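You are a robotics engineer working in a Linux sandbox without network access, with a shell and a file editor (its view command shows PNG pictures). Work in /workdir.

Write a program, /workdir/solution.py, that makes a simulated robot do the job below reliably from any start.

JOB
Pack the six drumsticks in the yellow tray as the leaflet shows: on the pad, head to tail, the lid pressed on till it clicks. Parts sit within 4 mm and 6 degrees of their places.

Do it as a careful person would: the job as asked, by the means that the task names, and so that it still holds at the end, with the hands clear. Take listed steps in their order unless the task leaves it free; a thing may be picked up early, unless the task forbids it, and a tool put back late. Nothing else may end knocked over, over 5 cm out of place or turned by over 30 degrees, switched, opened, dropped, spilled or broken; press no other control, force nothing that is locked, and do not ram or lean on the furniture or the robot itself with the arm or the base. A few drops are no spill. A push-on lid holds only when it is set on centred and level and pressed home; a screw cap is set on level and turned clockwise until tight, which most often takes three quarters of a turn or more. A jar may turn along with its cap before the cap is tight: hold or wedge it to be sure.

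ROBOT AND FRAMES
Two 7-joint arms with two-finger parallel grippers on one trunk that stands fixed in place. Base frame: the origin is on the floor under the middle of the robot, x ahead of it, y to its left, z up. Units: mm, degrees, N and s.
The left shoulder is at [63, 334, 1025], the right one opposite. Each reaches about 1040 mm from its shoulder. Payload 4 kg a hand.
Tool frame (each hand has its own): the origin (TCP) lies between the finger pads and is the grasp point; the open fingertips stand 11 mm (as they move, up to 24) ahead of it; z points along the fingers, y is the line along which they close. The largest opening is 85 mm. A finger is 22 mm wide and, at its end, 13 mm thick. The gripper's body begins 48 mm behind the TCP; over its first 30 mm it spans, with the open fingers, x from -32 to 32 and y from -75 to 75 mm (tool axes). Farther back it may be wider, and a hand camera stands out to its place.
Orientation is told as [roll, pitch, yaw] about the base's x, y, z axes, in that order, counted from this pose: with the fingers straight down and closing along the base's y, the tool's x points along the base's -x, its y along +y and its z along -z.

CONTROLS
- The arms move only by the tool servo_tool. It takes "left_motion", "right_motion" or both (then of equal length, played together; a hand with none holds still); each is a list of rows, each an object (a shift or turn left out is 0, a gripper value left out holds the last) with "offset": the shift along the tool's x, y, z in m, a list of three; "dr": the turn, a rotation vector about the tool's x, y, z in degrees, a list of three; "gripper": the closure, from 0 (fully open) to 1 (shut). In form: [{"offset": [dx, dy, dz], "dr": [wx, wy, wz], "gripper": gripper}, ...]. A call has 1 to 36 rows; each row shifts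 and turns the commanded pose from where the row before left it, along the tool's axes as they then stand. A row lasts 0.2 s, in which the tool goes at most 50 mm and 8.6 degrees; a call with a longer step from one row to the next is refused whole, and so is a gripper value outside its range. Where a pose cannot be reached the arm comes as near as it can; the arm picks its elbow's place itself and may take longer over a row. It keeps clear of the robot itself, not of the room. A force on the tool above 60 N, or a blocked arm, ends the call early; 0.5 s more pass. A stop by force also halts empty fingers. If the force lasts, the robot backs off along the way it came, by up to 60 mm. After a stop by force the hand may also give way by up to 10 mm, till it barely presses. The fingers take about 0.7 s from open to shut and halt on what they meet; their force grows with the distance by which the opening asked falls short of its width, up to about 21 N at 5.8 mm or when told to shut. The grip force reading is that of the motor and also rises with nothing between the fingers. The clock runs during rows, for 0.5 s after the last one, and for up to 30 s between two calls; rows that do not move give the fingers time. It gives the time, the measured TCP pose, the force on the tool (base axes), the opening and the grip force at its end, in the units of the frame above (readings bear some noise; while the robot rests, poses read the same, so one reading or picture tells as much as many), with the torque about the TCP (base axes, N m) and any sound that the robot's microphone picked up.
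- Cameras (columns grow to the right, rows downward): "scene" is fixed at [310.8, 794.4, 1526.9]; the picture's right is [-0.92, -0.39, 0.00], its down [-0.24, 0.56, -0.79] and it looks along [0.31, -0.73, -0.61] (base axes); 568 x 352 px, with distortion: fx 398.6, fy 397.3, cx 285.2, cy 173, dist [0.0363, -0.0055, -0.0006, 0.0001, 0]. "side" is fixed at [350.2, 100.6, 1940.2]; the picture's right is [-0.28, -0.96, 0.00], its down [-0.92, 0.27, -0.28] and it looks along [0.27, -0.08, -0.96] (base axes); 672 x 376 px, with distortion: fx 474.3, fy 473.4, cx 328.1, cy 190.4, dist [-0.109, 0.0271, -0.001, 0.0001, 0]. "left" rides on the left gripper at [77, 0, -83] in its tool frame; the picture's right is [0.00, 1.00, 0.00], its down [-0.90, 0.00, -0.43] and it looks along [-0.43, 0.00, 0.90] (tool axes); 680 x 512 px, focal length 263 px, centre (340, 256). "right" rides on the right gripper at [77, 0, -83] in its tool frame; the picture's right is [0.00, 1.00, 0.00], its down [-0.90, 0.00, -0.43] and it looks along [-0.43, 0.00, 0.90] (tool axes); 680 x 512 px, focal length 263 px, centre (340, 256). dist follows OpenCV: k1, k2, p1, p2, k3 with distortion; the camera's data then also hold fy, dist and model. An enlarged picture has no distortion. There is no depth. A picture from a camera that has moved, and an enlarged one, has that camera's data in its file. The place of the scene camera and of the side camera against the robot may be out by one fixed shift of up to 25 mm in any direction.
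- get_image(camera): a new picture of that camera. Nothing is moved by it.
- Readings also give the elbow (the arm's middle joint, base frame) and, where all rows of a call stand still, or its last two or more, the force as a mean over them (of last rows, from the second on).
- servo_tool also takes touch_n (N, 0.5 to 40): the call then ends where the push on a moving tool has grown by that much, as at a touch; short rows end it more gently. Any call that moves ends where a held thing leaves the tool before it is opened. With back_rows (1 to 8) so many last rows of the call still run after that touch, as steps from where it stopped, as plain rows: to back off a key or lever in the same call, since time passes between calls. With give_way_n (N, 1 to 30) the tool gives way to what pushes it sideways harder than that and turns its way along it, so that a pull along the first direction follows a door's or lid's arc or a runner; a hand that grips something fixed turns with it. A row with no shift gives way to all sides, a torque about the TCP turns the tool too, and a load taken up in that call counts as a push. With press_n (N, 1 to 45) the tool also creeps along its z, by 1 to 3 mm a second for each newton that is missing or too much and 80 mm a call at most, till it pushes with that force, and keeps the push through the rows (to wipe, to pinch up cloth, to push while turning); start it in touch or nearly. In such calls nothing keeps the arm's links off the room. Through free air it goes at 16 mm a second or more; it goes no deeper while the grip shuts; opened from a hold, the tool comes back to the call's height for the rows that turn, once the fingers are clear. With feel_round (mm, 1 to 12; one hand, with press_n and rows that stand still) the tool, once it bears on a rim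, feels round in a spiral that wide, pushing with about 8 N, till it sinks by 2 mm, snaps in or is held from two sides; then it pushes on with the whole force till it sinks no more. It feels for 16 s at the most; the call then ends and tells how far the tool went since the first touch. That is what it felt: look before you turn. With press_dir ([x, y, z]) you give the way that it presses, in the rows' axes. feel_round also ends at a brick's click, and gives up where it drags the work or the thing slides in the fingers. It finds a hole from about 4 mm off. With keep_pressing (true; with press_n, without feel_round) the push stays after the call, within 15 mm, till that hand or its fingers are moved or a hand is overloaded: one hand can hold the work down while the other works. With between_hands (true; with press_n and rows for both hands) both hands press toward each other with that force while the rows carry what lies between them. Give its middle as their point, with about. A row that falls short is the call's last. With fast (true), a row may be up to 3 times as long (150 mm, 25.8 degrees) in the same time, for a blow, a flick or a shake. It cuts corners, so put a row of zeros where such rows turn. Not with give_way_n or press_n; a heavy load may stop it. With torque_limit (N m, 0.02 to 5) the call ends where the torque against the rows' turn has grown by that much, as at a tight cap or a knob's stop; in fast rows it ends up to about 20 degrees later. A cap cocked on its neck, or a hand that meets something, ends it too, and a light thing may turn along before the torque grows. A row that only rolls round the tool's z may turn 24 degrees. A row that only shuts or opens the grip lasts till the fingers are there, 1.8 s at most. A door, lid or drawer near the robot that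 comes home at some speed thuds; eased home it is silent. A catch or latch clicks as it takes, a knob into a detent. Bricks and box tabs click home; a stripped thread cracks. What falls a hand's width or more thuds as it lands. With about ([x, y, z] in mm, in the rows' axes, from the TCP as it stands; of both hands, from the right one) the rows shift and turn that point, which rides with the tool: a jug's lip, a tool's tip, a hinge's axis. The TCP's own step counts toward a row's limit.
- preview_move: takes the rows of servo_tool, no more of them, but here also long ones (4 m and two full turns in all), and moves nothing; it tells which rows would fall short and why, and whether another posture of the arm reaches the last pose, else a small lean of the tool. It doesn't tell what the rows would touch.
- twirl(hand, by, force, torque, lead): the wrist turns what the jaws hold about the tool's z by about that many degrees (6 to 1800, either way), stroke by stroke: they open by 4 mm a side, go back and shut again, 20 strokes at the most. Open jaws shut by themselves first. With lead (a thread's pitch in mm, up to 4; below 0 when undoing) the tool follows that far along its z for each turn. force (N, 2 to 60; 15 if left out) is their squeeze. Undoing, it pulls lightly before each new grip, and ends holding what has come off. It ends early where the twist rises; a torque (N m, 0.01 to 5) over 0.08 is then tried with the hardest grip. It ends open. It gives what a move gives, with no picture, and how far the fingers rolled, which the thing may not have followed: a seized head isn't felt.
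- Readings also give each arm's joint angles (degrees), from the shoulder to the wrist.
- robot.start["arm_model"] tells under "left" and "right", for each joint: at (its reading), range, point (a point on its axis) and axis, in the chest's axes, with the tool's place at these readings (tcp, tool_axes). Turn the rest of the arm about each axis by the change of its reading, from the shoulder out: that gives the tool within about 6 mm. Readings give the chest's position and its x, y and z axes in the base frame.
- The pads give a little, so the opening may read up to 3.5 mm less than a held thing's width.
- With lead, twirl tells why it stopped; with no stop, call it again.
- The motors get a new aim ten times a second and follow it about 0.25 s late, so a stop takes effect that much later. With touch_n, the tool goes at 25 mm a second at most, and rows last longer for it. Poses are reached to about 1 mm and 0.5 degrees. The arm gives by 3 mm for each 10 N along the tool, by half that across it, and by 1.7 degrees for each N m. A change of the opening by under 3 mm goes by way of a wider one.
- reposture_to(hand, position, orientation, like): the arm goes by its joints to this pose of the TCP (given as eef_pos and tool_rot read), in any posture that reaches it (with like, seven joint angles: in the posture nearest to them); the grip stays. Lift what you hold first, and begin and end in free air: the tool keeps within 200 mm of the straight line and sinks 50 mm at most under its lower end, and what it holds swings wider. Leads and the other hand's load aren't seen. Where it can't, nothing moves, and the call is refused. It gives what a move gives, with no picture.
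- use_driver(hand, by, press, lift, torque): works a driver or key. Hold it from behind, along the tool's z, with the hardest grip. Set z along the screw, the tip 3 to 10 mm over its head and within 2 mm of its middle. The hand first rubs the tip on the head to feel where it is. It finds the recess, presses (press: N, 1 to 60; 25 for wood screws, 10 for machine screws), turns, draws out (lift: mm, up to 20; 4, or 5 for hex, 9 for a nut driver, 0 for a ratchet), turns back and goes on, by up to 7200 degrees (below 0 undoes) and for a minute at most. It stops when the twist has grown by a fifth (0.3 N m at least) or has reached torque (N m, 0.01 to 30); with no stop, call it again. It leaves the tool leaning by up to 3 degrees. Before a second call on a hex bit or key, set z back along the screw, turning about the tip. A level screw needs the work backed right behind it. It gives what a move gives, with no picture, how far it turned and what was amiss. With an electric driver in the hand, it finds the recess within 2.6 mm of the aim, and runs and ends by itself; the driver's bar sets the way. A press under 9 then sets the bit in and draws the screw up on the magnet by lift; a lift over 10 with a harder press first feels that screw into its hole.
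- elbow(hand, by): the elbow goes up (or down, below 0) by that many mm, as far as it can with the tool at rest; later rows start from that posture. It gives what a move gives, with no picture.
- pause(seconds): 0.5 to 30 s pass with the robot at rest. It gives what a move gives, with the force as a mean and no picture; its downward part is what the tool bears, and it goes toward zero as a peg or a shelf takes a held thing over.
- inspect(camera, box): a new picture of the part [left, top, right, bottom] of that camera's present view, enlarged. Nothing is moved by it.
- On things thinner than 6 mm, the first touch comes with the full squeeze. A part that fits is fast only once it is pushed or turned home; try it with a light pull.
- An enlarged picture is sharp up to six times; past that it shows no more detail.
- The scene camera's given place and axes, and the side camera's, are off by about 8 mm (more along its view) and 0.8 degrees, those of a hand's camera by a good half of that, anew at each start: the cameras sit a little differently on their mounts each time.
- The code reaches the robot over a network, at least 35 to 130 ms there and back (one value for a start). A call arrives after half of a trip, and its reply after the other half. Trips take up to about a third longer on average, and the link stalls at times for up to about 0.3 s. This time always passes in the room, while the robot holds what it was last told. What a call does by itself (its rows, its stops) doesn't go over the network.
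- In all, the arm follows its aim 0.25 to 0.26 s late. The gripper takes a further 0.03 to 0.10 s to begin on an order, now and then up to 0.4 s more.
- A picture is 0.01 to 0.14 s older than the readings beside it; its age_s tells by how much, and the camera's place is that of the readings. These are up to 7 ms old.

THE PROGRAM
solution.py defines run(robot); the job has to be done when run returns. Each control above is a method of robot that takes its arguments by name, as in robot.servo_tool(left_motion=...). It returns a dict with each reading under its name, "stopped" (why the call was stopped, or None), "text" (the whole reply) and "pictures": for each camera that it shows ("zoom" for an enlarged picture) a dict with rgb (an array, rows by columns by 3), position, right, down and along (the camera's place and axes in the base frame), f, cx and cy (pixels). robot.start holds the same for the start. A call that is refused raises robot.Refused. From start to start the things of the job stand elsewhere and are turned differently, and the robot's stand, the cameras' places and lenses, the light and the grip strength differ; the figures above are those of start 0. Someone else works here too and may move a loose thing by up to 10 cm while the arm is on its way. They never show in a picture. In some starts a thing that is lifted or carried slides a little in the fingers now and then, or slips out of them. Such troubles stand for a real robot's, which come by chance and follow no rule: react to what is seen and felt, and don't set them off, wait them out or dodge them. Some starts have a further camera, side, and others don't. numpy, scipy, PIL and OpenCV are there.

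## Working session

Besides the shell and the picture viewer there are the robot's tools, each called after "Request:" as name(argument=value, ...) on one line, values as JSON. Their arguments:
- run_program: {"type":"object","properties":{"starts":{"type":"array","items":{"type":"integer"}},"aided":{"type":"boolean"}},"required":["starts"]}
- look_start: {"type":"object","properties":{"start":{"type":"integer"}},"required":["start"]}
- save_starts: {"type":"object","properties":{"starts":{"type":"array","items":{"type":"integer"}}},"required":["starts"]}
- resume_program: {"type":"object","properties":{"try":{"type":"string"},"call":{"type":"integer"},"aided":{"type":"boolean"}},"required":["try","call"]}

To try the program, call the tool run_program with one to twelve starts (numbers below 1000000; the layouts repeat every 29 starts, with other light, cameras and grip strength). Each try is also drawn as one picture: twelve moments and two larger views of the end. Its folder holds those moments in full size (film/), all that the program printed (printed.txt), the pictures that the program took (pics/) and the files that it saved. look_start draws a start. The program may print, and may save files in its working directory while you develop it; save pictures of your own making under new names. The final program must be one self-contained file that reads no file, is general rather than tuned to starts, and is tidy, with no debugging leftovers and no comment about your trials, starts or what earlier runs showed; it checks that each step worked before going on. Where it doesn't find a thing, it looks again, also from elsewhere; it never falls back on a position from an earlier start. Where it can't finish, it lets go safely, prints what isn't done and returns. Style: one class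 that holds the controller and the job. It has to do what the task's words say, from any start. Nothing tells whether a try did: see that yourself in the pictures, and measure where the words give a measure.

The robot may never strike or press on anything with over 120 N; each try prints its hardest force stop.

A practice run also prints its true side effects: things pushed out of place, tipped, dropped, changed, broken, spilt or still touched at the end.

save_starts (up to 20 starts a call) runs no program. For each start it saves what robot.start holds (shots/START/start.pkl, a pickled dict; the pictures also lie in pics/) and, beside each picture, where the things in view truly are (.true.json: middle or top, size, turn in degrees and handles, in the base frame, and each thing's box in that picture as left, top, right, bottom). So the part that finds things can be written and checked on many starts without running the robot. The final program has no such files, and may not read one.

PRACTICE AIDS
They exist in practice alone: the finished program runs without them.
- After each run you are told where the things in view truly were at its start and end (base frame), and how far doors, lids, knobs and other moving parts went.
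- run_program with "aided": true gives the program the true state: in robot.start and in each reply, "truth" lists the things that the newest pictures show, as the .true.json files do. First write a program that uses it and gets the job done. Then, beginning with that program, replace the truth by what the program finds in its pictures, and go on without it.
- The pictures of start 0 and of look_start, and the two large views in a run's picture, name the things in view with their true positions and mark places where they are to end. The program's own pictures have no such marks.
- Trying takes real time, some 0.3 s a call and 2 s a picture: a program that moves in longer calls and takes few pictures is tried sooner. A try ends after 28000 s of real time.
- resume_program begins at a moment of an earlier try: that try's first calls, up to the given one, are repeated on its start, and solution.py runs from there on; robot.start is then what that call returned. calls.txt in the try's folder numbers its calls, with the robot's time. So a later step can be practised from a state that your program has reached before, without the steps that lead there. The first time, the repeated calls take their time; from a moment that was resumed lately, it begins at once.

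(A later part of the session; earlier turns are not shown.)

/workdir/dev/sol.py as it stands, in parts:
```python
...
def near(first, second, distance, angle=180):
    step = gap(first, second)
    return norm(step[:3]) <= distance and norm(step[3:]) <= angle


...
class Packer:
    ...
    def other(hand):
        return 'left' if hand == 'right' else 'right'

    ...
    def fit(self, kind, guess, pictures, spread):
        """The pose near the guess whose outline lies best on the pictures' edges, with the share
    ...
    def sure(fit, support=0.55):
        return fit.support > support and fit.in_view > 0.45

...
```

```bash
cd /workdir && sed -n 420,740p dev/sol.py
```

```text
        return np.vstack(points), np.array(normals), np.array(colours)

    def trace(self, kind, pose, pictures, offsets):
        """For the outline's points in view: the edge strength at offsets across the outline,
        how a step of the pose shifts them, and how exact they are. Also the share in view."""
        traces, in_view = [], 0
        for picture in pictures:
            eye = (inv(pose) @ self.camera(picture))[:3, 3]
            points, normals, colours = self.outline(kind, eye)
            pixels = self.project(picture, moved(pose, points[:, None] + offsets[:, None] * normals[:, None]))
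            clear = cv2.remap(picture.clear, pixels, None, cv2.INTER_LINEAR) > 0.99
            shown = clear[:, len(offsets) // 2]
            if shown.mean() < 0.2:
                continue
            grain = norm(points - eye, axis=1) / picture.f
            blur = max(0.8 * np.median(grain) / TRACE_STEP, 1)
            values = cv2.remap(picture.channels, pixels, None, cv2.INTER_LINEAR, None, cv2.BORDER_REPLICATE)
            fall = -4 * blur * ndimage.gaussian_filter1d(values, blur, axis=1, order=1, mode='nearest')
            strength = (fall[..., :5] * colours[:, None]).max(2)
            slack = 0.3 + 0.7 * grain
            if kind == 'tray':
                # Shade inside the tray dims its yellow without paling it. Where the camera sees
                # a wall from outside, the outline may lie anywhere between its top and its foot.
                strength = np.minimum(strength, 500 * fall[..., 5])
                slack += 18 * np.maximum(-normals[:, 2], 0)
            strength = strength.clip(0) * clear
            levers = np.hstack([normals, np.radians(np.cross(points, normals))])
            traces.append((strength[shown], levers[shown], slack[shown]))
            in_view = max(in_view, shown.mean())
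        return [np.concatenate(column) for column in zip(*traces)], in_view

    def fit(self, kind, guess, pictures, spread):
        """The pose near the guess whose outline lies best on the pictures' edges, with the share
        of the outline that edges support and the weight of each of its degrees of freedom."""
        result = Record(pose=guess, support=0, in_view=0)
        for search in (1, 0.4, 0):
            middle = int((4 + 2 * search * (spread[:3].max() + spread[3:].max())) / TRACE_STEP)
            offsets = np.arange(-middle, middle + 1) * TRACE_STEP
            traces, in_view = self.trace(kind, result.pose, pictures, offsets)
            if not traces:
                return Record(pose=guess, support=0, in_view=0)
            strength, levers, slack = traces
            peaks = strength >= ndimage.maximum_filter1d(strength, 5, axis=1)
            edges = peaks * strength ** 2 / (strength ** 2 + 12 ** 2)
            strayed = gap(guess, result.pose)
            step = self.best_step(edges, levers, search, strayed, spread) if search else np.zeros(6)
            for width in (3, 3, 2.5, 2, 2, 1.5, 1.5, 1.5):
                misses = (offsets - (levers @ step)[:, None]) / (width * slack[:, None])
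                pull = edges * np.exp(-0.5 * misses ** 2)
                weights = OUTLINE_TRUST[kind] * pull.max(1) / slack ** 2
                weight = levers.T @ (weights[:, None] * levers)
                step = np.linalg.solve(weight + np.diag(spread ** -2.0),
                                       levers.T @ (weights * offsets[pull.argmax(1)]) - strayed / spread ** 2)
            result = Record(pose=result.pose @ nudge(step), support=pull.max(1).mean(),
                            in_view=in_view, weight=weight)
        return result

    def refit(self, kind, guess, pictures, spread):
        """Fits a thing that is most likely still at the guess; a far pose must fit clearly better."""
        best = self.fit(kind, guess, pictures, spread / 4)
        for scale in (1, 2.5):
            if best.support < 0.9:
                fit = self.fit(kind, guess, pictures, spread * scale)
                best = fit if fit.support > best.support + 0.05 else best
        return best

    def best_step(self, edges, levers, search, strayed, spread):
        """Tries many steps of a pose, ever closer to the best, for the one that meets most edges."""
        points, middle = np.arange(len(edges)), edges.shape[1] // 2
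        steps = np.zeros((1, 6))
        for scale in (1, 0.4, 0.2, 0.1):
            jitter = self.random.normal(size=(1200, 6)) * spread * search * scale
            steps = np.vstack([steps, np.resize(steps, jitter.shape) + jitter])
            width = max(middle * scale / 10, 2)
            field = ndimage.maximum_filter1d(edges, int(2 * width) | 1, axis=1)
            field = ndimage.gaussian_filter1d(field, width, axis=1)
            columns = np.rint(steps @ levers.T / TRACE_STEP + middle).astype(int).clip(0, 2 * middle)
            score = field[points, columns].mean(1) - 0.004 * (((strayed + steps) / spread) ** 2).sum(1)
            steps = steps[np.argsort(-score)[:20]]
        return steps[0]

    @staticmethod
    def tint(kind, picture):
        """How much each pixel has the thing's colour, from 0 to 1."""
        yellow, white, red, warm = picture.channels.transpose(2, 0, 1)[:4]
        top = picture.rgb.max(2) + 10
        if kind == 'tray':
            value = (yellow / top - 0.12) / 0.25
        elif kind == 'pad':
            value = white / np.percentile(white, 97)
        elif kind == 'lid':
            value = (np.minimum(red, warm) / top - 0.25) / 0.25
        else:
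            value = np.minimum((warm / top - 0.03) / 0.12, (red - 0.35 * warm) / top / 0.03)
        return value.clip(0, 1).astype(np.float32) * picture.clear

    def spot(self, kind, picture, height):
        """Scores and rough poses of the places where a thing standing at this height may be."""
        cell = 3
        points, _, colours = self.outline(kind, np.array([0, 0, 1e4]))
        if kind == 'lid':
            points = points[colours @ RED_EDGE > 0]
        points = points[np.argsort(heading(points - points.mean(0)))]
        xs, ys = np.meshgrid(np.arange(330, 1050, cell), np.arange(-810, 810, cell))
        ground = np.dstack([xs, ys, np.full(xs.shape, height + points[:, 2].mean())])
        view = cv2.remap(self.tint(kind, picture), self.project(picture, ground), None, cv2.INTER_LINEAR)
        half = int(norm(points[:, :2], axis=1).max() / cell) + 5
        yaws, scores = np.arange(0, 360 if kind in ('drumstick', 'lid') else 180, 10), []
        for yaw in yaws:
            shape = np.zeros((2 * half + 1, 2 * half + 1), np.uint8)
            corners = moved(flat(0, 0, 0, yaw), points)[:, :2] / cell + half
            cv2.fillPoly(shape, [np.rint(corners).astype(np.int32)], 1)
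            inside = shape - cv2.erode(shape, np.ones((15, 15)))
            around = cv2.dilate(shape, np.ones((7, 7))) - shape
            scores.append(cv2.filter2D(view, -1, inside / inside.sum() - around / around.sum(),
                                       borderType=cv2.BORDER_CONSTANT))
        best, turned = np.max(scores, axis=0), np.argmax(scores, axis=0)
        peaks = (best >= ndimage.maximum_filter(best, 11)) & (best > 0.25)
        return [(score, flat(x, y, height, yaw))
                for score, x, y, yaw in zip(best[peaks], xs[peaks], ys[peaks], yaws[turned[peaks]])]

    def find(self, kind, pictures, heights=None):
        """Fits of all things of this kind in the pictures, the surest first."""
        if heights is None:
            heights = [self.counter + {'tray': 0, 'pad': 12}.get(kind, 4)]
        hints = [hint for picture, height in product(pictures, heights)
                 for hint in self.spot(kind, picture, height)
                 if self.room(hint[1], np.zeros((1, 3))) > 0]
        tried, fits, found = [], [], []
        for _, pose in sorted(hints, key=lambda hint: -hint[0]):
            if len(tried) < (24 if kind == 'drumstick' else 8) and not any(near(pose, old, 10, 15) for old in tried):
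                tried.append(pose)
                fits.append(self.fit(kind, pose, pictures, ROUGH))
        for fit in sorted(fits, key=lambda fit: -fit.support):
            if self.sure(fit) and not any(near(fit.pose, other.pose, 30) for other in found):
                found.append(fit)
        return found

    @staticmethod
    def sure(fit, support=0.55):
        return fit.support > support and fit.in_view > 0.45

    def find_leaflet(self, pictures):
        """Finds the plane of the leaflet's face by matching its print between pictures."""
        sift, rays, cloud = cv2.SIFT_create(2000), [], [np.zeros((0, 3))]
        for picture in pictures:
            grey = picture.rgb.mean(2).astype(np.uint8)
            marks, looks = sift.detectAndCompute(grey, picture.clear.astype(np.uint8))
            pixels = (cv2.KeyPoint_convert(marks) - picture.centre) / picture.f
            camera = self.camera(picture)
            rays.append((camera[:3, 3], unit(np.c_[pixels, np.ones(len(marks))] @ camera[:3, :3].T), looks))
        for (eye, ways, looks), (other_eye, other_ways, other_looks) in zip(rays, rays[1:]):
            pairs = np.array([(best.queryIdx, best.trainIdx)
                              for best, second in cv2.BFMatcher().knnMatch(looks, other_looks, k=2)
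                              if best.distance < 0.8 * second.distance], int).reshape(-1, 2)
            a, b = ways[pairs[:, 0]], other_ways[pairs[:, 1]]
            across = np.cross(a, b)
            depth = (np.cross(other_eye - eye, b) * across).sum(1) / ((across ** 2).sum(1) + 1e-9)
            meet = (np.abs(unit(across) @ (other_eye - eye)) < 5) & (depth > 150) & (depth < 900)
            cloud.append(eye + depth[meet, None] * a[meet])
        cloud = np.vstack(cloud)
        cloud = cloud[cloud[:, 2] > self.counter + 20]
        if len(cloud) < 20:
            return False
        trios = cloud[self.random.integers(len(cloud), size=(2000, 3))]
        normals = unit(np.cross(trios[:, 1] - trios[:, 0], trios[:, 2] - trios[:, 0]))
        on_plane = np.abs(np.einsum('tpi,ti->tp', cloud - trios[:, :1], normals)) < 4
        face = cloud[on_plane[np.argmax(on_plane.sum(1) * (np.abs(normals[:, 0]) > 0.6))]]
        if len(face) < 15:
            return False
        axes = np.linalg.svd(face - face.mean(0), full_matrices=False)[2].T
        self.leaflet = frame(face.mean(0), axes * -np.sign(axes[0, 2]))
        return True

    # ------------------------------------------------------------------- knowing the scene

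    def sweep(self):
        """Pictures of the counter from a row of stations, which differ from sweep to sweep."""
        x, y, z = ((450, 0, 1130), (500, 70, 1080), (410, -60, 1160))[self.surveys % 3]
        self.surveys += 1
        pictures = []
        for hand, side in SIDES.items():
            self.make_way(hand)
            for station in (400, 230, 60)[::side]:
                self.travel(hand, frame((x + 60, side * (station + y), z), pointing(180, (0, -35))))
                pictures.append(self.look(hand))
        return pictures

    def vantages(self, hand):
        """Tool poses from which the hand's camera sees the whole tray from above."""
        count = 6000
        x, y, z = np.divide(TRAY, (2, 2, 1))
        eyes = moved(self.tray, self.random.uniform((15 - x, 10 - y, 190), (x - 15, y - 10, 300), (count, 3)))
        axes = pointing(self.random.uniform(-180, 180, count), self.random.uniform(-35, 35, (count, 2)))
        poses = frame(eyes - axes @ CAMERA[:3, 3], axes)
        corners = moved(inv(poses @ CAMERA) @ self.tray, box((-x, x), (-y, y), (z,)))
        right, down = np.moveaxis(corners[..., :2] / corners[..., 2:], -1, 0)
        framed = ((np.abs(right) < 1.15) & (down > -0.85) & (down < 0.3)).all(1) & ((down < 0.1).sum(1) > 2)
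        return poses[framed & (self.effort(hand, poses) < 7) & (poses[:, 2, 3] > self.counter + 105)]

    def calibrate(self, hand):
        """Finds how the camera sits on its mount, by views of the tray from many sides."""
        self.make_way(hand)
        poses = self.vantages(hand)
        if len(poses) < 6:
            return False
        traits = np.hstack([poses[:, :3, :3].reshape(-1, 9), poses[:, :3, 3] / 150])
        chosen = [0]
        for _ in range(6):
            chosen.append(norm(traits[:, None] - traits[chosen], axis=2).min(1).argmax())
        poses = poses[chosen[1:]]
        views = []
        for pose in poses[np.argsort(self.posture(hand, poses).roll)]:
            self.travel(hand, pose)
            picture = self.look(hand)
            fit = self.fit('tray', self.tray, [picture], np.array([8, 8, 8, 1, 1, 2]))
            if not self.sure(fit, 0.8):
                fit = max([fit] + self.find('tray', [picture], COUNTER_HEIGHTS), key=lambda fit: fit.support)
            if not self.sure(fit, 0.8):
                continue
            if not near(fit.pose, self.tray, 30, 6):
                views.clear()
            self.tray = flat(*fit.pose[:3, 3], heading(fit.pose[:, 0]))
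            views.append((picture.given, inv(self.camera(picture)) @ fit.pose,
                          np.linalg.cholesky(fit.weight + 1e-6 * np.eye(6)).T))
        if len(views) < 5:
            return False

        def misfit(values):
            mount, tray = nudge(values[:6]), flat(*values[6:])
            return np.concatenate([root @ gap(given @ mount @ seen, tray) for given, seen, root in views]
                                  + [values[:6] / (8, 8, 8, 1, 1, 1)])

        best = least_squares(misfit, np.r_[np.zeros(6), self.tray[:3, 3], heading(self.tray[:, 0])])
        if norm(best.fun) > 15:
            return False
        self.mount[hand], self.tray = nudge(best.x[:6]), flat(*best.x[6:])
        self.counter = self.tray[2, 3]
        return True

    def track_tray(self, picture, seek=True):
        """Measures the tray anew; if it isn't where it was, seeks it in the whole picture."""
        fit = self.refit('tray', self.tray, [picture], STANDING)
        if seek and not self.sure(fit, 0.65):
            fit = max([fit] + self.find('tray', [picture]), key=lambda fit: fit.support)
        if fit.support > 0.5:
            self.tray = flat(*fit.pose[:2, 3], self.counter, self.same_way(fit.pose))
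        return fit.support > 0.5

    def same_way(self, tray):
        """The tray's heading, taking the end that was called its front before."""
        before = heading(self.tray[:, 0])
        return before + wrap(2 * (heading(tray[:, 0]) - before)) / 2

    def take_stock(self, pictures):
        """Lists the parts in these pictures that are still to be packed."""
        for kind in PARTS:
            places = [self.tray @ STEPS[index].place for index in self.packed if STEPS[index].kind == kind]
            poses = [fit.pose for fit in self.find(kind, pictures)
                     if not any(near(fit.pose, place, 20) for place in places)]
            self.loose[kind] = poses[:len(self.open_steps(kind))]

    def survey(self):
        """Looks over the whole counter for the tray and the loose parts."""
        pictures = self.sweep()
        for fit in self.find('tray', pictures)[:1]:
            if not near(fit.pose, self.tray, 5):
                self.tray = flat(*fit.pose[:2, 3], self.counter, self.same_way(fit.pose))
        self.take_stock(pictures)

    def get_bearings(self):
        """Finds the tray and the leaflet, calibrates both cameras and finds the parts."""
        for _ in range(3):
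            pictures = self.sweep()
            trays = [fit for picture in pictures for fit in self.find('tray', [picture], COUNTER_HEIGHTS)]
            if not trays:
                continue
            tray = max(trays, key=lambda fit: fit.support * fit.in_view).pose
            self.tray, self.counter = flat(*tray[:3, 3], heading(tray[:, 0])), tray[2, 3]
            if not self.find_leaflet(pictures):
                continue
            seen = {}
            for hand in ('right', 'left'):
                if self.calibrate(hand) or self.calibrate(hand):
                    seen[hand] = self.tray[:3, 3]
            if len(seen) == 2:
                apart = seen['left'] - seen['right']
                self.shift['right'] = apart if norm(apart) < 4 else apart * UP
                self.find_leaflet(pictures)
                self.take_stock(pictures)
                return True
        return False

    def refind(self, kind, pose, picture):
        """Measures a loose part anew and puts the list right; None if it is gone."""
        others = [other for other in self.loose[kind] if other is not pose]
        fits = [self.refit(kind, self.level(pose), [picture], LYING)]
        if not self.sure(fits[0], 0.7):
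            fits += [self.refit(kind, pose, [picture], ROUGH)] + self.find(kind, [picture])
        known = others + [self.tray @ STEPS[index].place for index in self.packed if STEPS[index].kind == kind]
        fits = [fit for fit in fits if self.sure(fit) and not any(near(fit.pose, other, 20) for other in known)]
        found = [max(fits, key=lambda fit: fit.support).pose] if fits else []
        self.loose[kind] = others + found
        return found[0] if found else None

    @staticmethod
    def level(pose):
        return flat(*pose[:3, 3], heading(pose[:, 0]))

    def review(self, hand):
        """Looks into the tray and notes which of the parts put there sit in their places."""
        indices = [index for index in range(min(self.begun, len(STEPS) - 1)) if index or self.begun == 1]
        pictures = []
        for _ in range(2):
            poses = self.vantages(hand)
            if not len(poses):
                hand = self.other(hand)
                continue
            self.make_way(hand)
            eyes = (inv(self.tray) @ poses @ CAMERA)[:, :3, 3]
            swing = np.abs(self.posture(hand, poses).roll - self.roll(hand) - 60 * len(pictures))
```

```bash
cd /workdir && sed -n 740,1012p dev/sol.py
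```

```text
            swing = np.abs(self.posture(hand, poses).roll - self.roll(hand) - 60 * len(pictures))
            self.travel(hand, poses[np.argmin(norm(eyes - 170 * UP, axis=1) + swing / 2)])
            picture, before = self.look(hand), self.tray
            if not self.track_tray(picture):
                self.survey()
                continue
            pictures = pictures + [picture] if near(before, self.tray, 2) else [picture]
            fits = {index: self.refit(STEPS[index].kind, self.tray @ STEPS[index].place, pictures, LYING)
                    for index in indices}
            if all(self.in_place(index, fit) for index, fit in fits.items()):
                break
        for index, fit in fits.items() if pictures else ():
            kind = STEPS[index].kind
            self.packed.discard(index)
            if self.sure(fit, 0.5):
                self.loose[kind] = [pose for pose in self.loose[kind] if not near(pose, fit.pose, 20)]
                if self.in_place(index, fit):
                    self.packed.add(index)
                elif not any(near(fit.pose, self.tray @ STEPS[other].place, 10) for other in self.packed if other):
                    self.loose[kind].append(fit.pose)

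    def in_place(self, index, fit):
        step = STEPS[index]
        return self.sure(fit, 0.5) and near(self.tray @ step.place, fit.pose, *PARTS[step.kind].tolerance)

    # ---------------------------------------------------------------------------- planning

    def open_steps(self, kind):
        return [index for index, step in enumerate(STEPS) if step.kind == kind and index not in self.packed]

    @staticmethod
    def grasps(kind):
        """The tool's poses in a part's frame that hold it, and what each costs."""
        part = PARTS[kind]
        flip, pitch, roll = box((0, 180), part.pitches, part.rolls).T
        axes = pointing(flip, np.c_[roll, pitch])
        uphill = np.clip(20 * axes[:, 2, :1], -6, 6) * axes[..., 0]
        positions = part.hold + uphill - (fingertip(part.width) - part.bite) * axes[..., 2]
        return frame(positions, axes), np.abs(pitch) + 3 * np.abs(roll) + 4 * (flip > 0) * (kind == 'drumstick')

    def options(self, pose, step):
        """The ways in which one hand can carry a part from this pose to the step's place."""
        grasps, costs = self.grasps(step.kind)
        jobs = []
        for hand, way in product(SIDES, (0,) if step.kind == 'drumstick' else (0, 180)):
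            place = step.place @ flat(0, 0, 0, way)
            stops = [raised(end, height) @ grasps for end in (pose, self.tray @ place) for height in (0, LIFT)]
            totals = costs + self.effort(hand, np.array(stops)).max(0) + 4 * (hand in self.parked)
            jobs += [Record(kind=step.kind, hand=hand, pose=pose, grasp=grasps[best], place=place, cost=totals[best])
                     for best in np.argsort(totals)[:4] if np.isfinite(totals[best])]
        return jobs

    def choose(self, index):
        """The easiest job for a step that also leaves reachable parts for the steps after it."""
        step = STEPS[index]
        poses, later = self.loose[step.kind], [i for i in self.open_steps(step.kind) if i != index]
        table = np.array([[min([job.cost for job in self.options(pose, STEPS[i])], default=300) for i in later]
                          for pose in poses]).reshape(len(poses), len(later))
        jobs = []
        for row, pose in enumerate(poses):
            rest = np.delete(table, row, axis=0)
            extra = rest[linear_sum_assignment(rest)].sum()
            inside = (inv(self.tray) @ pose)[:3, 3]
            if np.all(np.abs(inside[:2]) < np.divide(TRAY[:2], 2) + 20):   # it is in the way
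                extra += norm(inside[:2] - step.place[:2, 3]) - 50 * max(inside[2] - TRAY_FLOOR - 4, 0) - 1000
            jobs += [(job.cost + extra, job) for job in self.options(pose, step)]
        jobs = [job for _, job in sorted(jobs, key=lambda pair: pair[0])]
        for _ in range(2):
            for job in jobs[:6]:
                if self.rehearse(job):
                    return job
            for hand in SIDES:
                self.park(hand)
        return next((job for job in jobs[6:30] if self.rehearse(job)), None)

    def rehearse(self, job):
        """Asks the arm whether it can follow the whole job from its present posture."""
        hand = job.hand
        self.make_way(hand)
        start, take, give = self.tool(hand), job.pose @ job.grasp, self.tray @ job.place @ job.grasp
        over = raised(take, LIFT)
        fetch = self.route(hand, start, self.roll(hand), over, None)
        carry = self.route(hand, over, self.posture(hand, over).roll, raised(give, LIFT),
                           Record(kind=job.kind, held=inv(job.grasp)))
        poses = [*fetch[::-5][::-1], take, over, *carry[::-4][::-1], give]
        try:
            reply = self.robot.preview_move(**{f'{hand}_motion': self.rows(start, poses)})
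        except self.robot.Refused:
            return False
        return 'fall short' not in reply['text']

    def headroom(self, tool, width):
        """How much higher the tool must be for its fingertips to clear what is in the tray."""
        edges = np.outer((1, -1), (width / 2, width / 2 + 9)).ravel()
        x, y, z = moved(inv(self.tray) @ tool, box((-11, 11), edges, (fingertip(width),))).T
        tops = np.full(len(x), TRAY_FLOOR + 0.7)
        for index in self.packed - {0}:
            tops[np.abs(x - STEPS[index].place[0, 3]) < 16] = TRAY_FLOOR + SHANK_HEIGHT + 1
        inward = np.minimum(TRAY[0] / 2 - np.abs(x), TRAY[1] / 2 - np.abs(y))
        tops[inward < 8] = TRAY[2] + 1.5
        return max([0, *(tops - z)[inward > -6]])

    def aim(self, job):
        """The tool's pose for letting go: the part level in its place, or as level as the arm
        allows, and no higher than the fingers need."""
        size = PARTS[job.kind].size
        tilts = box(np.arange(-6, 7, 1.5), np.arange(-15, 16, 1.5), (0,))
        lifts = np.abs(np.radians(tilts[:, :2])) @ (size[1] / 2, size[0] / 2) + 0.5
        tools = self.tray @ job.place @ frame(np.outer(lifts, UP), turn(tilts)) @ inv(self.load.held)
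        excess = np.maximum(self.strain(job.hand, raised(tools, CLOSE)) - 1.1, 0) * 30
        tool = tools[np.argmin(lifts + 10 * (excess + np.maximum(4 - self.room(tools), 0)))]
        return raised(tool, self.headroom(tool, self.opening(job.hand)))

    def over(self, hand, tool):
        """The pose LIFT over a tool pose, leant outwards a little if the arm is too short for it."""
        outwards = np.cross(unit((tool[:3, 3] - SHOULDER * (1, SIDES[hand], 1)) * (1, 1, 0)), UP)
        poses = frame(tool[:3, 3] + LIFT * UP, turn(np.outer(np.arange(9), outwards)) @ tool[:3, :3])
        return poses[np.argmin(np.maximum(self.posture(hand, poses).span, 728))]

    # ---------------------------------------------------------------------------- handling

    def pick(self, job):
        """Takes the part and lifts it. False if it wasn't there or didn't come along."""
        hand, part = job.hand, PARTS[job.kind]
        self.grip(hand, part.opening)
        if not self.travel(hand, self.over(hand, job.pose @ job.grasp)):
            self.park(hand)
            return False
        pose = self.refind(job.kind, job.pose, self.look(hand))
        if pose is None or not near(pose, job.pose, 12, 10):
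            return False
        grasp = pose @ job.grasp
        grasp = raised(grasp, self.headroom(grasp, part.width))
        if self.glide(hand, raised(grasp, 30), touch_n=5):
            self.settle(hand, grasp)
        pose = self.refind(job.kind, pose, self.look(hand))
        if pose is not None:
            grasp = pose @ job.grasp
            if near(self.tool(hand), raised(grasp, self.headroom(grasp, part.width)), 4, 7):
                self.grip(hand, 0)
                if abs(self.opening(hand) - part.width) < 0.3 * part.width:
                    self.loose[job.kind] = [other for other in self.loose[job.kind] if other is not pose]
                    self.load = Record(kind=job.kind, held=inv(self.tool(hand)) @ pose, origin=pose)
                else:
                    self.grip(hand, part.opening)
        self.glide(hand, self.over(hand, self.tool(hand)))
        return self.holding(hand)

    def holding(self, hand):
        if self.opening(hand) < 8:
            self.load = None
        return self.load is not None

    def check_load(self, hand, seek):
        """Measures, in one picture, how the part sits in the fingers and where the tray is."""
        if not self.holding(hand):
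            return False
        kind, picture = self.load.kind, self.look(hand)
        fit = self.refit(kind, self.tool(hand) @ self.load.held, [picture], HELD)
        if not self.sure(fit, 0.5):
            return False
        self.load.held = inv(self.tool(hand)) @ fit.pose
        self.cover(picture, moved(fit.pose, self.outline(kind, (inv(fit.pose) @ self.camera(picture))[:3, 3])[0]))
        return self.track_tray(picture, seek)

    def lower(self, job):
        """Brings the part down to where it is let go, aiming anew on the way."""
        hand = job.hand
        if not self.glide(hand, raised(self.aim(job), 40), touch_n=5):
            return False
        for height in (CLOSE,) if job.kind == 'lid' else (CLOSE, 0):
            for _ in range(3):
                free = self.settle(hand, raised(self.aim(job), height), touch=3)
                if not self.check_load(hand, seek=False):
                    return False
                goal = raised(self.aim(job), height)
                if not near(self.tool(hand), goal, 5, 6) or height and not free:
                    return False
                if not free or near(self.tool(hand), goal, 1.2, 1.5):
                    break
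        return True

    def press(self, job):
        """Sets the lid on the tray and presses it till it clicks."""
        hand, seat = job.hand, self.aim(job)
        self.glide(hand, raised(seat, -5), stride=2, touch_n=4)
        if not self.holding(hand) or not near(self.tool(hand), seat, 4):
            return False
        still = {f'{hand}_motion': [{}] * 8, 'press_dir': (-self.tool(hand)[2, :3]).tolist()}
        self.clicked = False
        for force in (22, 30, 38):
            if not self.clicked:
                self.call('servo_tool', press_n=force, **still)
        self.call('servo_tool', press_n=1, **still)
        return self.clicked

    def let_go(self, hand):
        self.grip(hand, self.opening(hand) + (6 if self.load.kind == 'drumstick' else 9))
        self.load = None
        self.glide(hand, self.over(hand, self.tool(hand)))

    def place(self, job):
        """Puts the held part in its place. False if it slipped out or doesn't go in."""
        hand = job.hand
        for _ in range(4):
            if not self.holding(hand):
                break
            self.travel(hand, self.over(hand, self.aim(job)))
            if self.check_load(hand, seek=True) and near(self.tool(hand), raised(self.aim(job), LIFT), 15, 15):
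                if self.lower(job) and (job.kind != 'lid' or self.press(job)):
                    self.let_go(hand)
                    return True
                self.glide(hand, self.over(hand, self.tool(hand)))
        return False

    def put_back(self, hand):
        """Sets what the hand still holds down where it came from."""
        if not self.holding(hand):
            return
        kind, origin = self.load.kind, self.load.origin
        tool = origin @ inv(self.load.held)
        self.travel(hand, self.over(hand, tool))
        if self.holding(hand):
            self.glide(hand, raised(tool, -5), stride=3, touch_n=3)
            self.let_go(hand)
            self.loose[kind].append(origin)

    # ----------------------------------------------------------------------------- the job

    def pack(self):
        """Works through the leaflet's steps; returns what stood in the way, or None."""
        if not self.get_bearings():
            return 'the tray or the leaflet could not be measured'
        searches = 0
        for _ in range(30):
            index = min(set(range(len(STEPS))) - self.packed)
            kind = STEPS[index].kind
            job = self.choose(index) if len(self.loose[kind]) >= len(self.open_steps(kind)) else None
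            if job is None:
                if searches == 3:
                    return f'a {kind} is missing or out of reach'
                searches += 1
                self.survey()
                self.review(self.other(next(iter(self.parked))))
                continue
            searches = 0
            self.packed.discard(index)
            if self.pick(job):
                self.begun = max(self.begun, index + 1)
                if self.place(job) and kind == 'lid':
                    self.packed.add(index)
                    return None
                self.put_back(job.hand)
            if kind != 'lid':
                self.review(job.hand)
        return 'too many tries failed'

    def run(self):
        try:
            trouble = self.pack()
        except self.robot.Refused as refusal:
            trouble = f'a move was refused ({refusal})'
        for hand in sorted(SIDES, key=self.opening):
            self.park(hand)
        if trouble:
            left = [STEPS[index].kind for index in range(len(STEPS)) if index not in self.packed]
            print(f'Not finished: {trouble}. Still to do: {", ".join(left)}.')
        else:
            print('Six drumsticks are packed on the pad and the lid has clicked.')


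def run(robot):
    Packer(robot).run()
```

```bash
cd /workdir && python - <<'E'
s=open('dev/sol.py').read()
s=s.replace("if self.sure(fit) and not any(near(fit.pose, other.pose, 30) for other in found):","if self.sure(fit, 0.7) and not any(near(fit.pose, other.pose, 30) for other in found):")
open('dev/sol.py','w').write(s)
E
cat dev/sol.py dev/wrap.py > solution.py; python -c "import solution"
```

```text
(no output)
```

Request:
run_program(starts=[0,2,4,9], aided=true)

```text
start 0: the program ran to its end; ended at 625 s after 432 calls; force stops 0; side effects: none; picture: runs/012_start0/film.png
truly, at the start (base frame, mm): yellow meat tray middle [617.0, 26.0, 855.0], turned -38.0 degrees; white soaker pad middle [554.0, 358.0, 859.0], turned -88.0 degrees; chicken drumstick middle [576.0, -207.0, 862.0], turned 7.0 degrees; chicken drumstick middle [574.0, -295.0, 862.0], turned -12.0 degrees; chicken drumstick middle [578.0, -382.0, 862.0], turned 176.0 degrees; chicken drumstick middle [710.0, -209.0, 862.0], turned -174.0 degrees; chicken drumstick middle [708.0, -297.0, 862.0], turned 9.0 degrees; chicken drumstick middle [709.0, -384.0, 862.0], turned -6.0 degrees; clear pack lid middle [689.0, 363.0, 867.0], turned -88.0 degrees; steel chicken tray middle [642.0, -295.0, 846.0], turned -90.0 degrees
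truly, at the end (base frame, mm): yellow meat tray middle [620.0, 26.0, 855.0], turned -39.0 degrees; white soaker pad middle [619.0, 26.0, 845.0], turned -39.0 degrees; chicken drumstick middle [603.0, 35.0, 865.0], turned 51.0 degrees; chicken drumstick middle [577.0, 62.0, 865.0], turned -128.0 degrees; chicken drumstick middle [634.0, 16.0, 865.0], turned -129.0 degrees; chicken drumstick middle [691.0, -30.0, 865.0], turned -129.0 degrees; chicken drumstick middle [546.0, 81.0, 865.0], turned 52.0 degrees; chicken drumstick middle [663.0, -11.0, 865.0], turned 54.0 degrees; clear pack lid middle [620.0, 26.0, 887.0], turned 141.0 degrees; blue parts tray middle [639.0, 361.0, 849.0], turned -88.0 degrees; steel chicken tray middle [642.0, -295.0, 846.0], turned -90.0 degrees
  268   STOP stopped in row 1 (right hand): the force on the tool changed by as much as  [-0.7  1.   1.7] [0.0, 0.4, 0.1]
  308   STOP stopped in row 1 (right hand): the force on the tool changed by as much as  [-0.3  0.8  1.9] [-0.1, 0.4, 0.5]
  413   STOP stopped in row 4 (left hand): the force on the tool changed by as much as w [0.4 0.2 2.1] [-0.2, 0.6, 0.4]
  426   pick False w 62.4 0.0
  535   STOP stopped in row 1 (left hand): the force on the tool changed by as much as w [-0.1  0.6  1.4] [-0.6, -0.1, 1.3]
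  614   STOP stopped in row 10 (left hand): the force on the tool changed by as much as  [ 0.3 -0.1  5.7] [0.2, -0.1, 0.0]
  616 HEARD snap
Six drumsticks are packed on the pad and the lid has clicked. real 1234

start 2: the program ran to its end; ended at 686 s after 400 calls; force stops 0; side effects: none; picture: runs/012_start2/film.png
truly, at the start (base frame, mm): yellow meat tray middle [718.0, 96.0, 855.0], turned 85.0 degrees; white soaker pad middle [607.0, 375.0, 859.0], turned -90.0 degrees; chicken drumstick middle [626.0, -157.0, 862.0], turned 7.0 degrees; chicken drumstick middle [624.0, -245.0, 862.0], turned -12.0 degrees; chicken drumstick middle [628.0, -332.0, 862.0], turned 176.0 degrees; chicken drumstick middle [760.0, -159.0, 862.0], turned -174.0 degrees; chicken drumstick middle [758.0, -247.0, 862.0], turned 9.0 degrees; chicken drumstick middle [759.0, -423.0, 858.0], turned 15.0 degrees; clear pack lid middle [742.0, 375.0, 867.0], turned -90.0 degrees; steel chicken tray middle [692.0, -245.0, 846.0], turned -90.0 degrees
truly, at the end (base frame, mm): yellow meat tray middle [719.0, 96.0, 855.0], turned 85.0 degrees; white soaker pad middle [719.0, 96.0, 845.0], turned -95.0 degrees; chicken drumstick middle [723.0, 187.0, 865.0], turned -5.0 degrees; chicken drumstick middle [719.0, 78.0, 865.0], turned 175.0 degrees; chicken drumstick middle [713.0, 5.0, 865.0], turned 176.0 degrees; chicken drumstick middle [725.0, 151.0, 866.0], turned 172.0 degrees; chicken drumstick middle [712.0, 42.0, 865.0], turned -5.0 degrees; chicken drumstick middle [718.0, 116.0, 865.0], turned -4.0 degrees; clear pack lid middle [719.0, 96.0, 887.0], turned -95.0 degrees; blue parts tray middle [692.0, 375.0, 849.0], turned -90.0 degrees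; steel chicken tray middle [692.0, -245.0, 846.0], turned -90.0 degrees
truly, parts that move: bucket handle turns from 93 (shut) to -93 (open) degrees: 93 at the start, 93 to 93 on the way, 93 at the end
  161   STOP stopped in row 5 (right hand): the held thing left the tool; the commanded  [ 0.3  1.  -1.4] [0.1, 0.2, 0.2]
  161   pick False w 0.3 24.6
  164 SURVEY
  253   STOP stopped in row 5 (right hand): the force on the tool changed by as much as  [-0.8  0.1 18.3] [-0.3, 0.3, 1.5]
  255   pick False w 62.0 0.1
  304   STOP stopped in row 1 (right hand): the force on the tool changed by as much as  [-0. -0.  1.] [1.0, 1.3, 0.9]
  324   STOP stopped in row 6 (right hand): the held thing left the tool; the commanded  [-0.8  0.2 -0.1] [0.0, -0.2, -0.1]
  324   pick False w 0.0 26.4
  326 SURVEY
  388   pick False w 62.2 0.1
  431   pick False w 62.0 0.1
  467   rehearsal failed right 26
  482   STOP stopped in row 6 (right hand): the held thing left the tool; the commanded  [ 1.3 -0.2  0.1] [-0.2, 0.1, 0.5]
  482   pick False w 0.0 25.9
Six drumsticks are packed on the pad and the lid has clicked. real 1355

start 4: the program ran to its end; ended at 404 s after 267 calls; force stops 0; side effects: none; picture: runs/012_start4/film.png
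truly, at the start (base frame, mm): yellow meat tray middle [573.0, -17.0, 855.0], turned -91.0 degrees; white soaker pad middle [553.0, 313.0, 859.0], turned -88.0 degrees; chicken drumstick middle [576.0, -207.0, 862.0], turned 7.0 degrees; chicken drumstick middle [574.0, -295.0, 862.0], turned -12.0 degrees; chicken drumstick middle [578.0, -382.0, 862.0], turned 176.0 degrees; chicken drumstick middle [710.0, -209.0, 862.0], turned -174.0 degrees; chicken drumstick middle [708.0, -297.0, 862.0], turned 9.0 degrees; chicken drumstick middle [709.0, -384.0, 862.0], turned -6.0 degrees; clear pack lid middle [687.0, 317.0, 867.0], turned -88.0 degrees; steel chicken tray middle [642.0, -295.0, 846.0], turned -90.0 degrees; blue parts tray middle [637.0, 316.0, 849.0], turned -88.0 degrees
truly, at the end (base frame, mm): yellow meat tray middle [573.0, -15.0, 855.0], turned -91.0 degrees; white soaker pad middle [574.0, -16.0, 845.0], turned -91.0 degrees; chicken drumstick middle [572.0, 76.0, 865.0], turned -1.0 degrees; chicken drumstick middle [571.0, 3.0, 865.0], turned -1.0 degrees; chicken drumstick middle [573.0, -106.0, 865.0], turned 179.0 degrees; chicken drumstick middle [574.0, -33.0, 865.0], turned 179.0 degrees; chicken drumstick middle [570.0, -68.0, 865.0], turned -1.0 degrees; chicken drumstick middle [576.0, 40.0, 865.0], turned 179.0 degrees; clear pack lid middle [573.0, -15.0, 887.0], turned 89.0 degrees; blue parts tray middle [637.0, 316.0, 849.0], turned -88.0 degrees; steel chicken tray middle [642.0, -295.0, 846.0], turned -90.0 degrees
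  218   STOP stopped in row 4 (right hand): the force on the tool changed by as much as  [ 0.2 -0.3  1.3] [-0.8, -0.3, 1.0]
  284   STOP stopped in row 4 (right hand): the force on the tool changed by as much as  [-0.2  1.6  1.3] [0.3, -1.1, 0.2]
  293   pick False w 62.4 0.1
  320   STOP stopped in row 4 (right hand): the force on the tool changed by as much as  [-0.   0.4  1.9] [0.2, 0.5, 0.7]
  394   STOP stopped in row 10 (left hand): the force on the tool changed by as much as  [ 1.  -0.1  5.4] [-0.5, -0.7, 0.7]
  396 HEARD snap
Six drumsticks are packed on the pad and the lid has clicked. real 806

start 9: the program ran to its end; ended at 678 s after 426 calls; force stops 0; side effects: none; picture: runs/012_start9/film.png
truly, at the start (base frame, mm): yellow meat tray middle [631.0, 15.0, 855.0], turned 19.0 degrees; white soaker pad middle [557.0, 325.0, 859.0], turned -90.0 degrees; chicken drumstick middle [576.0, -207.0, 862.0], turned 7.0 degrees; chicken drumstick middle [556.0, -308.0, 862.0], turned 32.0 degrees; chicken drumstick middle [671.0, -468.0, 858.0], turned -7.0 degrees; chicken drumstick middle [710.0, -209.0, 862.0], turned -174.0 degrees; chicken drumstick middle [708.0, -297.0, 862.0], turned 9.0 degrees; chicken drumstick middle [709.0, -384.0, 862.0], turned -6.0 degrees; clear pack lid middle [692.0, 325.0, 867.0], turned -90.0 degrees; steel chicken tray middle [642.0, -295.0, 846.0], turned -90.0 degrees
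truly, at the end (base frame, mm): yellow meat tray middle [647.0, -27.0, 855.0], turned 19.0 degrees; white soaker pad middle [609.0, 103.0, 841.0], turned -139.0 degrees; chicken drumstick middle [576.0, -207.0, 862.0], turned 7.0 degrees; chicken drumstick middle [699.0, -9.0, 865.0], turned 107.0 degrees; chicken drumstick middle [590.0, -43.0, 866.0], turned -72.0 degrees; chicken drumstick middle [663.0, -19.0, 865.0], turned -71.0 degrees; chicken drumstick middle [629.0, -34.0, 865.0], turned 110.0 degrees; chicken drumstick middle [562.0, -59.0, 865.0], turned 108.0 degrees; clear pack lid middle [692.0, 325.0, 867.0], turned -90.0 degrees; blue parts tray middle [642.0, 325.0, 849.0], turned -90.0 degrees; steel chicken tray middle [642.0, -295.0, 846.0], turned -90.0 degrees
truly, parts that move: bucket handle turns from 93 (shut) to -93 (open) degrees: 93 at the start, 93 to 93 on the way, 93 at the end
  148   STOP stopped in row 11 (left hand): the held thing left the tool; the commanded  [-21.1  74.3   1. ] [-1.6, -0.9, -1.5]
  148 TRAVEL failed left [631.5  16.2 927.8] [ 27.2 -72.3   0.8   0.2  -0.4  17.2] [14.6, 47.0, -20.2, 59.6, 14.9, 76.1, 111.1] stopped in row 11 (lef
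  148   PLACE failed
  160   pick False w 72.2 0.1
  182   pick False w 71.8 0.0
  202   pick False w 71.6 0.0
  224   pick False w 71.7 0.1
  250   pick False w 71.5 0.2
  352   STOP stopped in row 1 (right hand): the force on the tool changed by as much as  [0.4 0.2 2. ] [-0.3, 0.0, 0.2]
  362   pick False w 62.2 0.1
  381   pick False w 61.8 0.0
  391   pick False w 62.0 0.0
  409   pick False w 61.8 0.1
  419   pick False w 61.8 0.0
Not finished: too many tries failed. Still to do: drumstick, lid. real 1244
```

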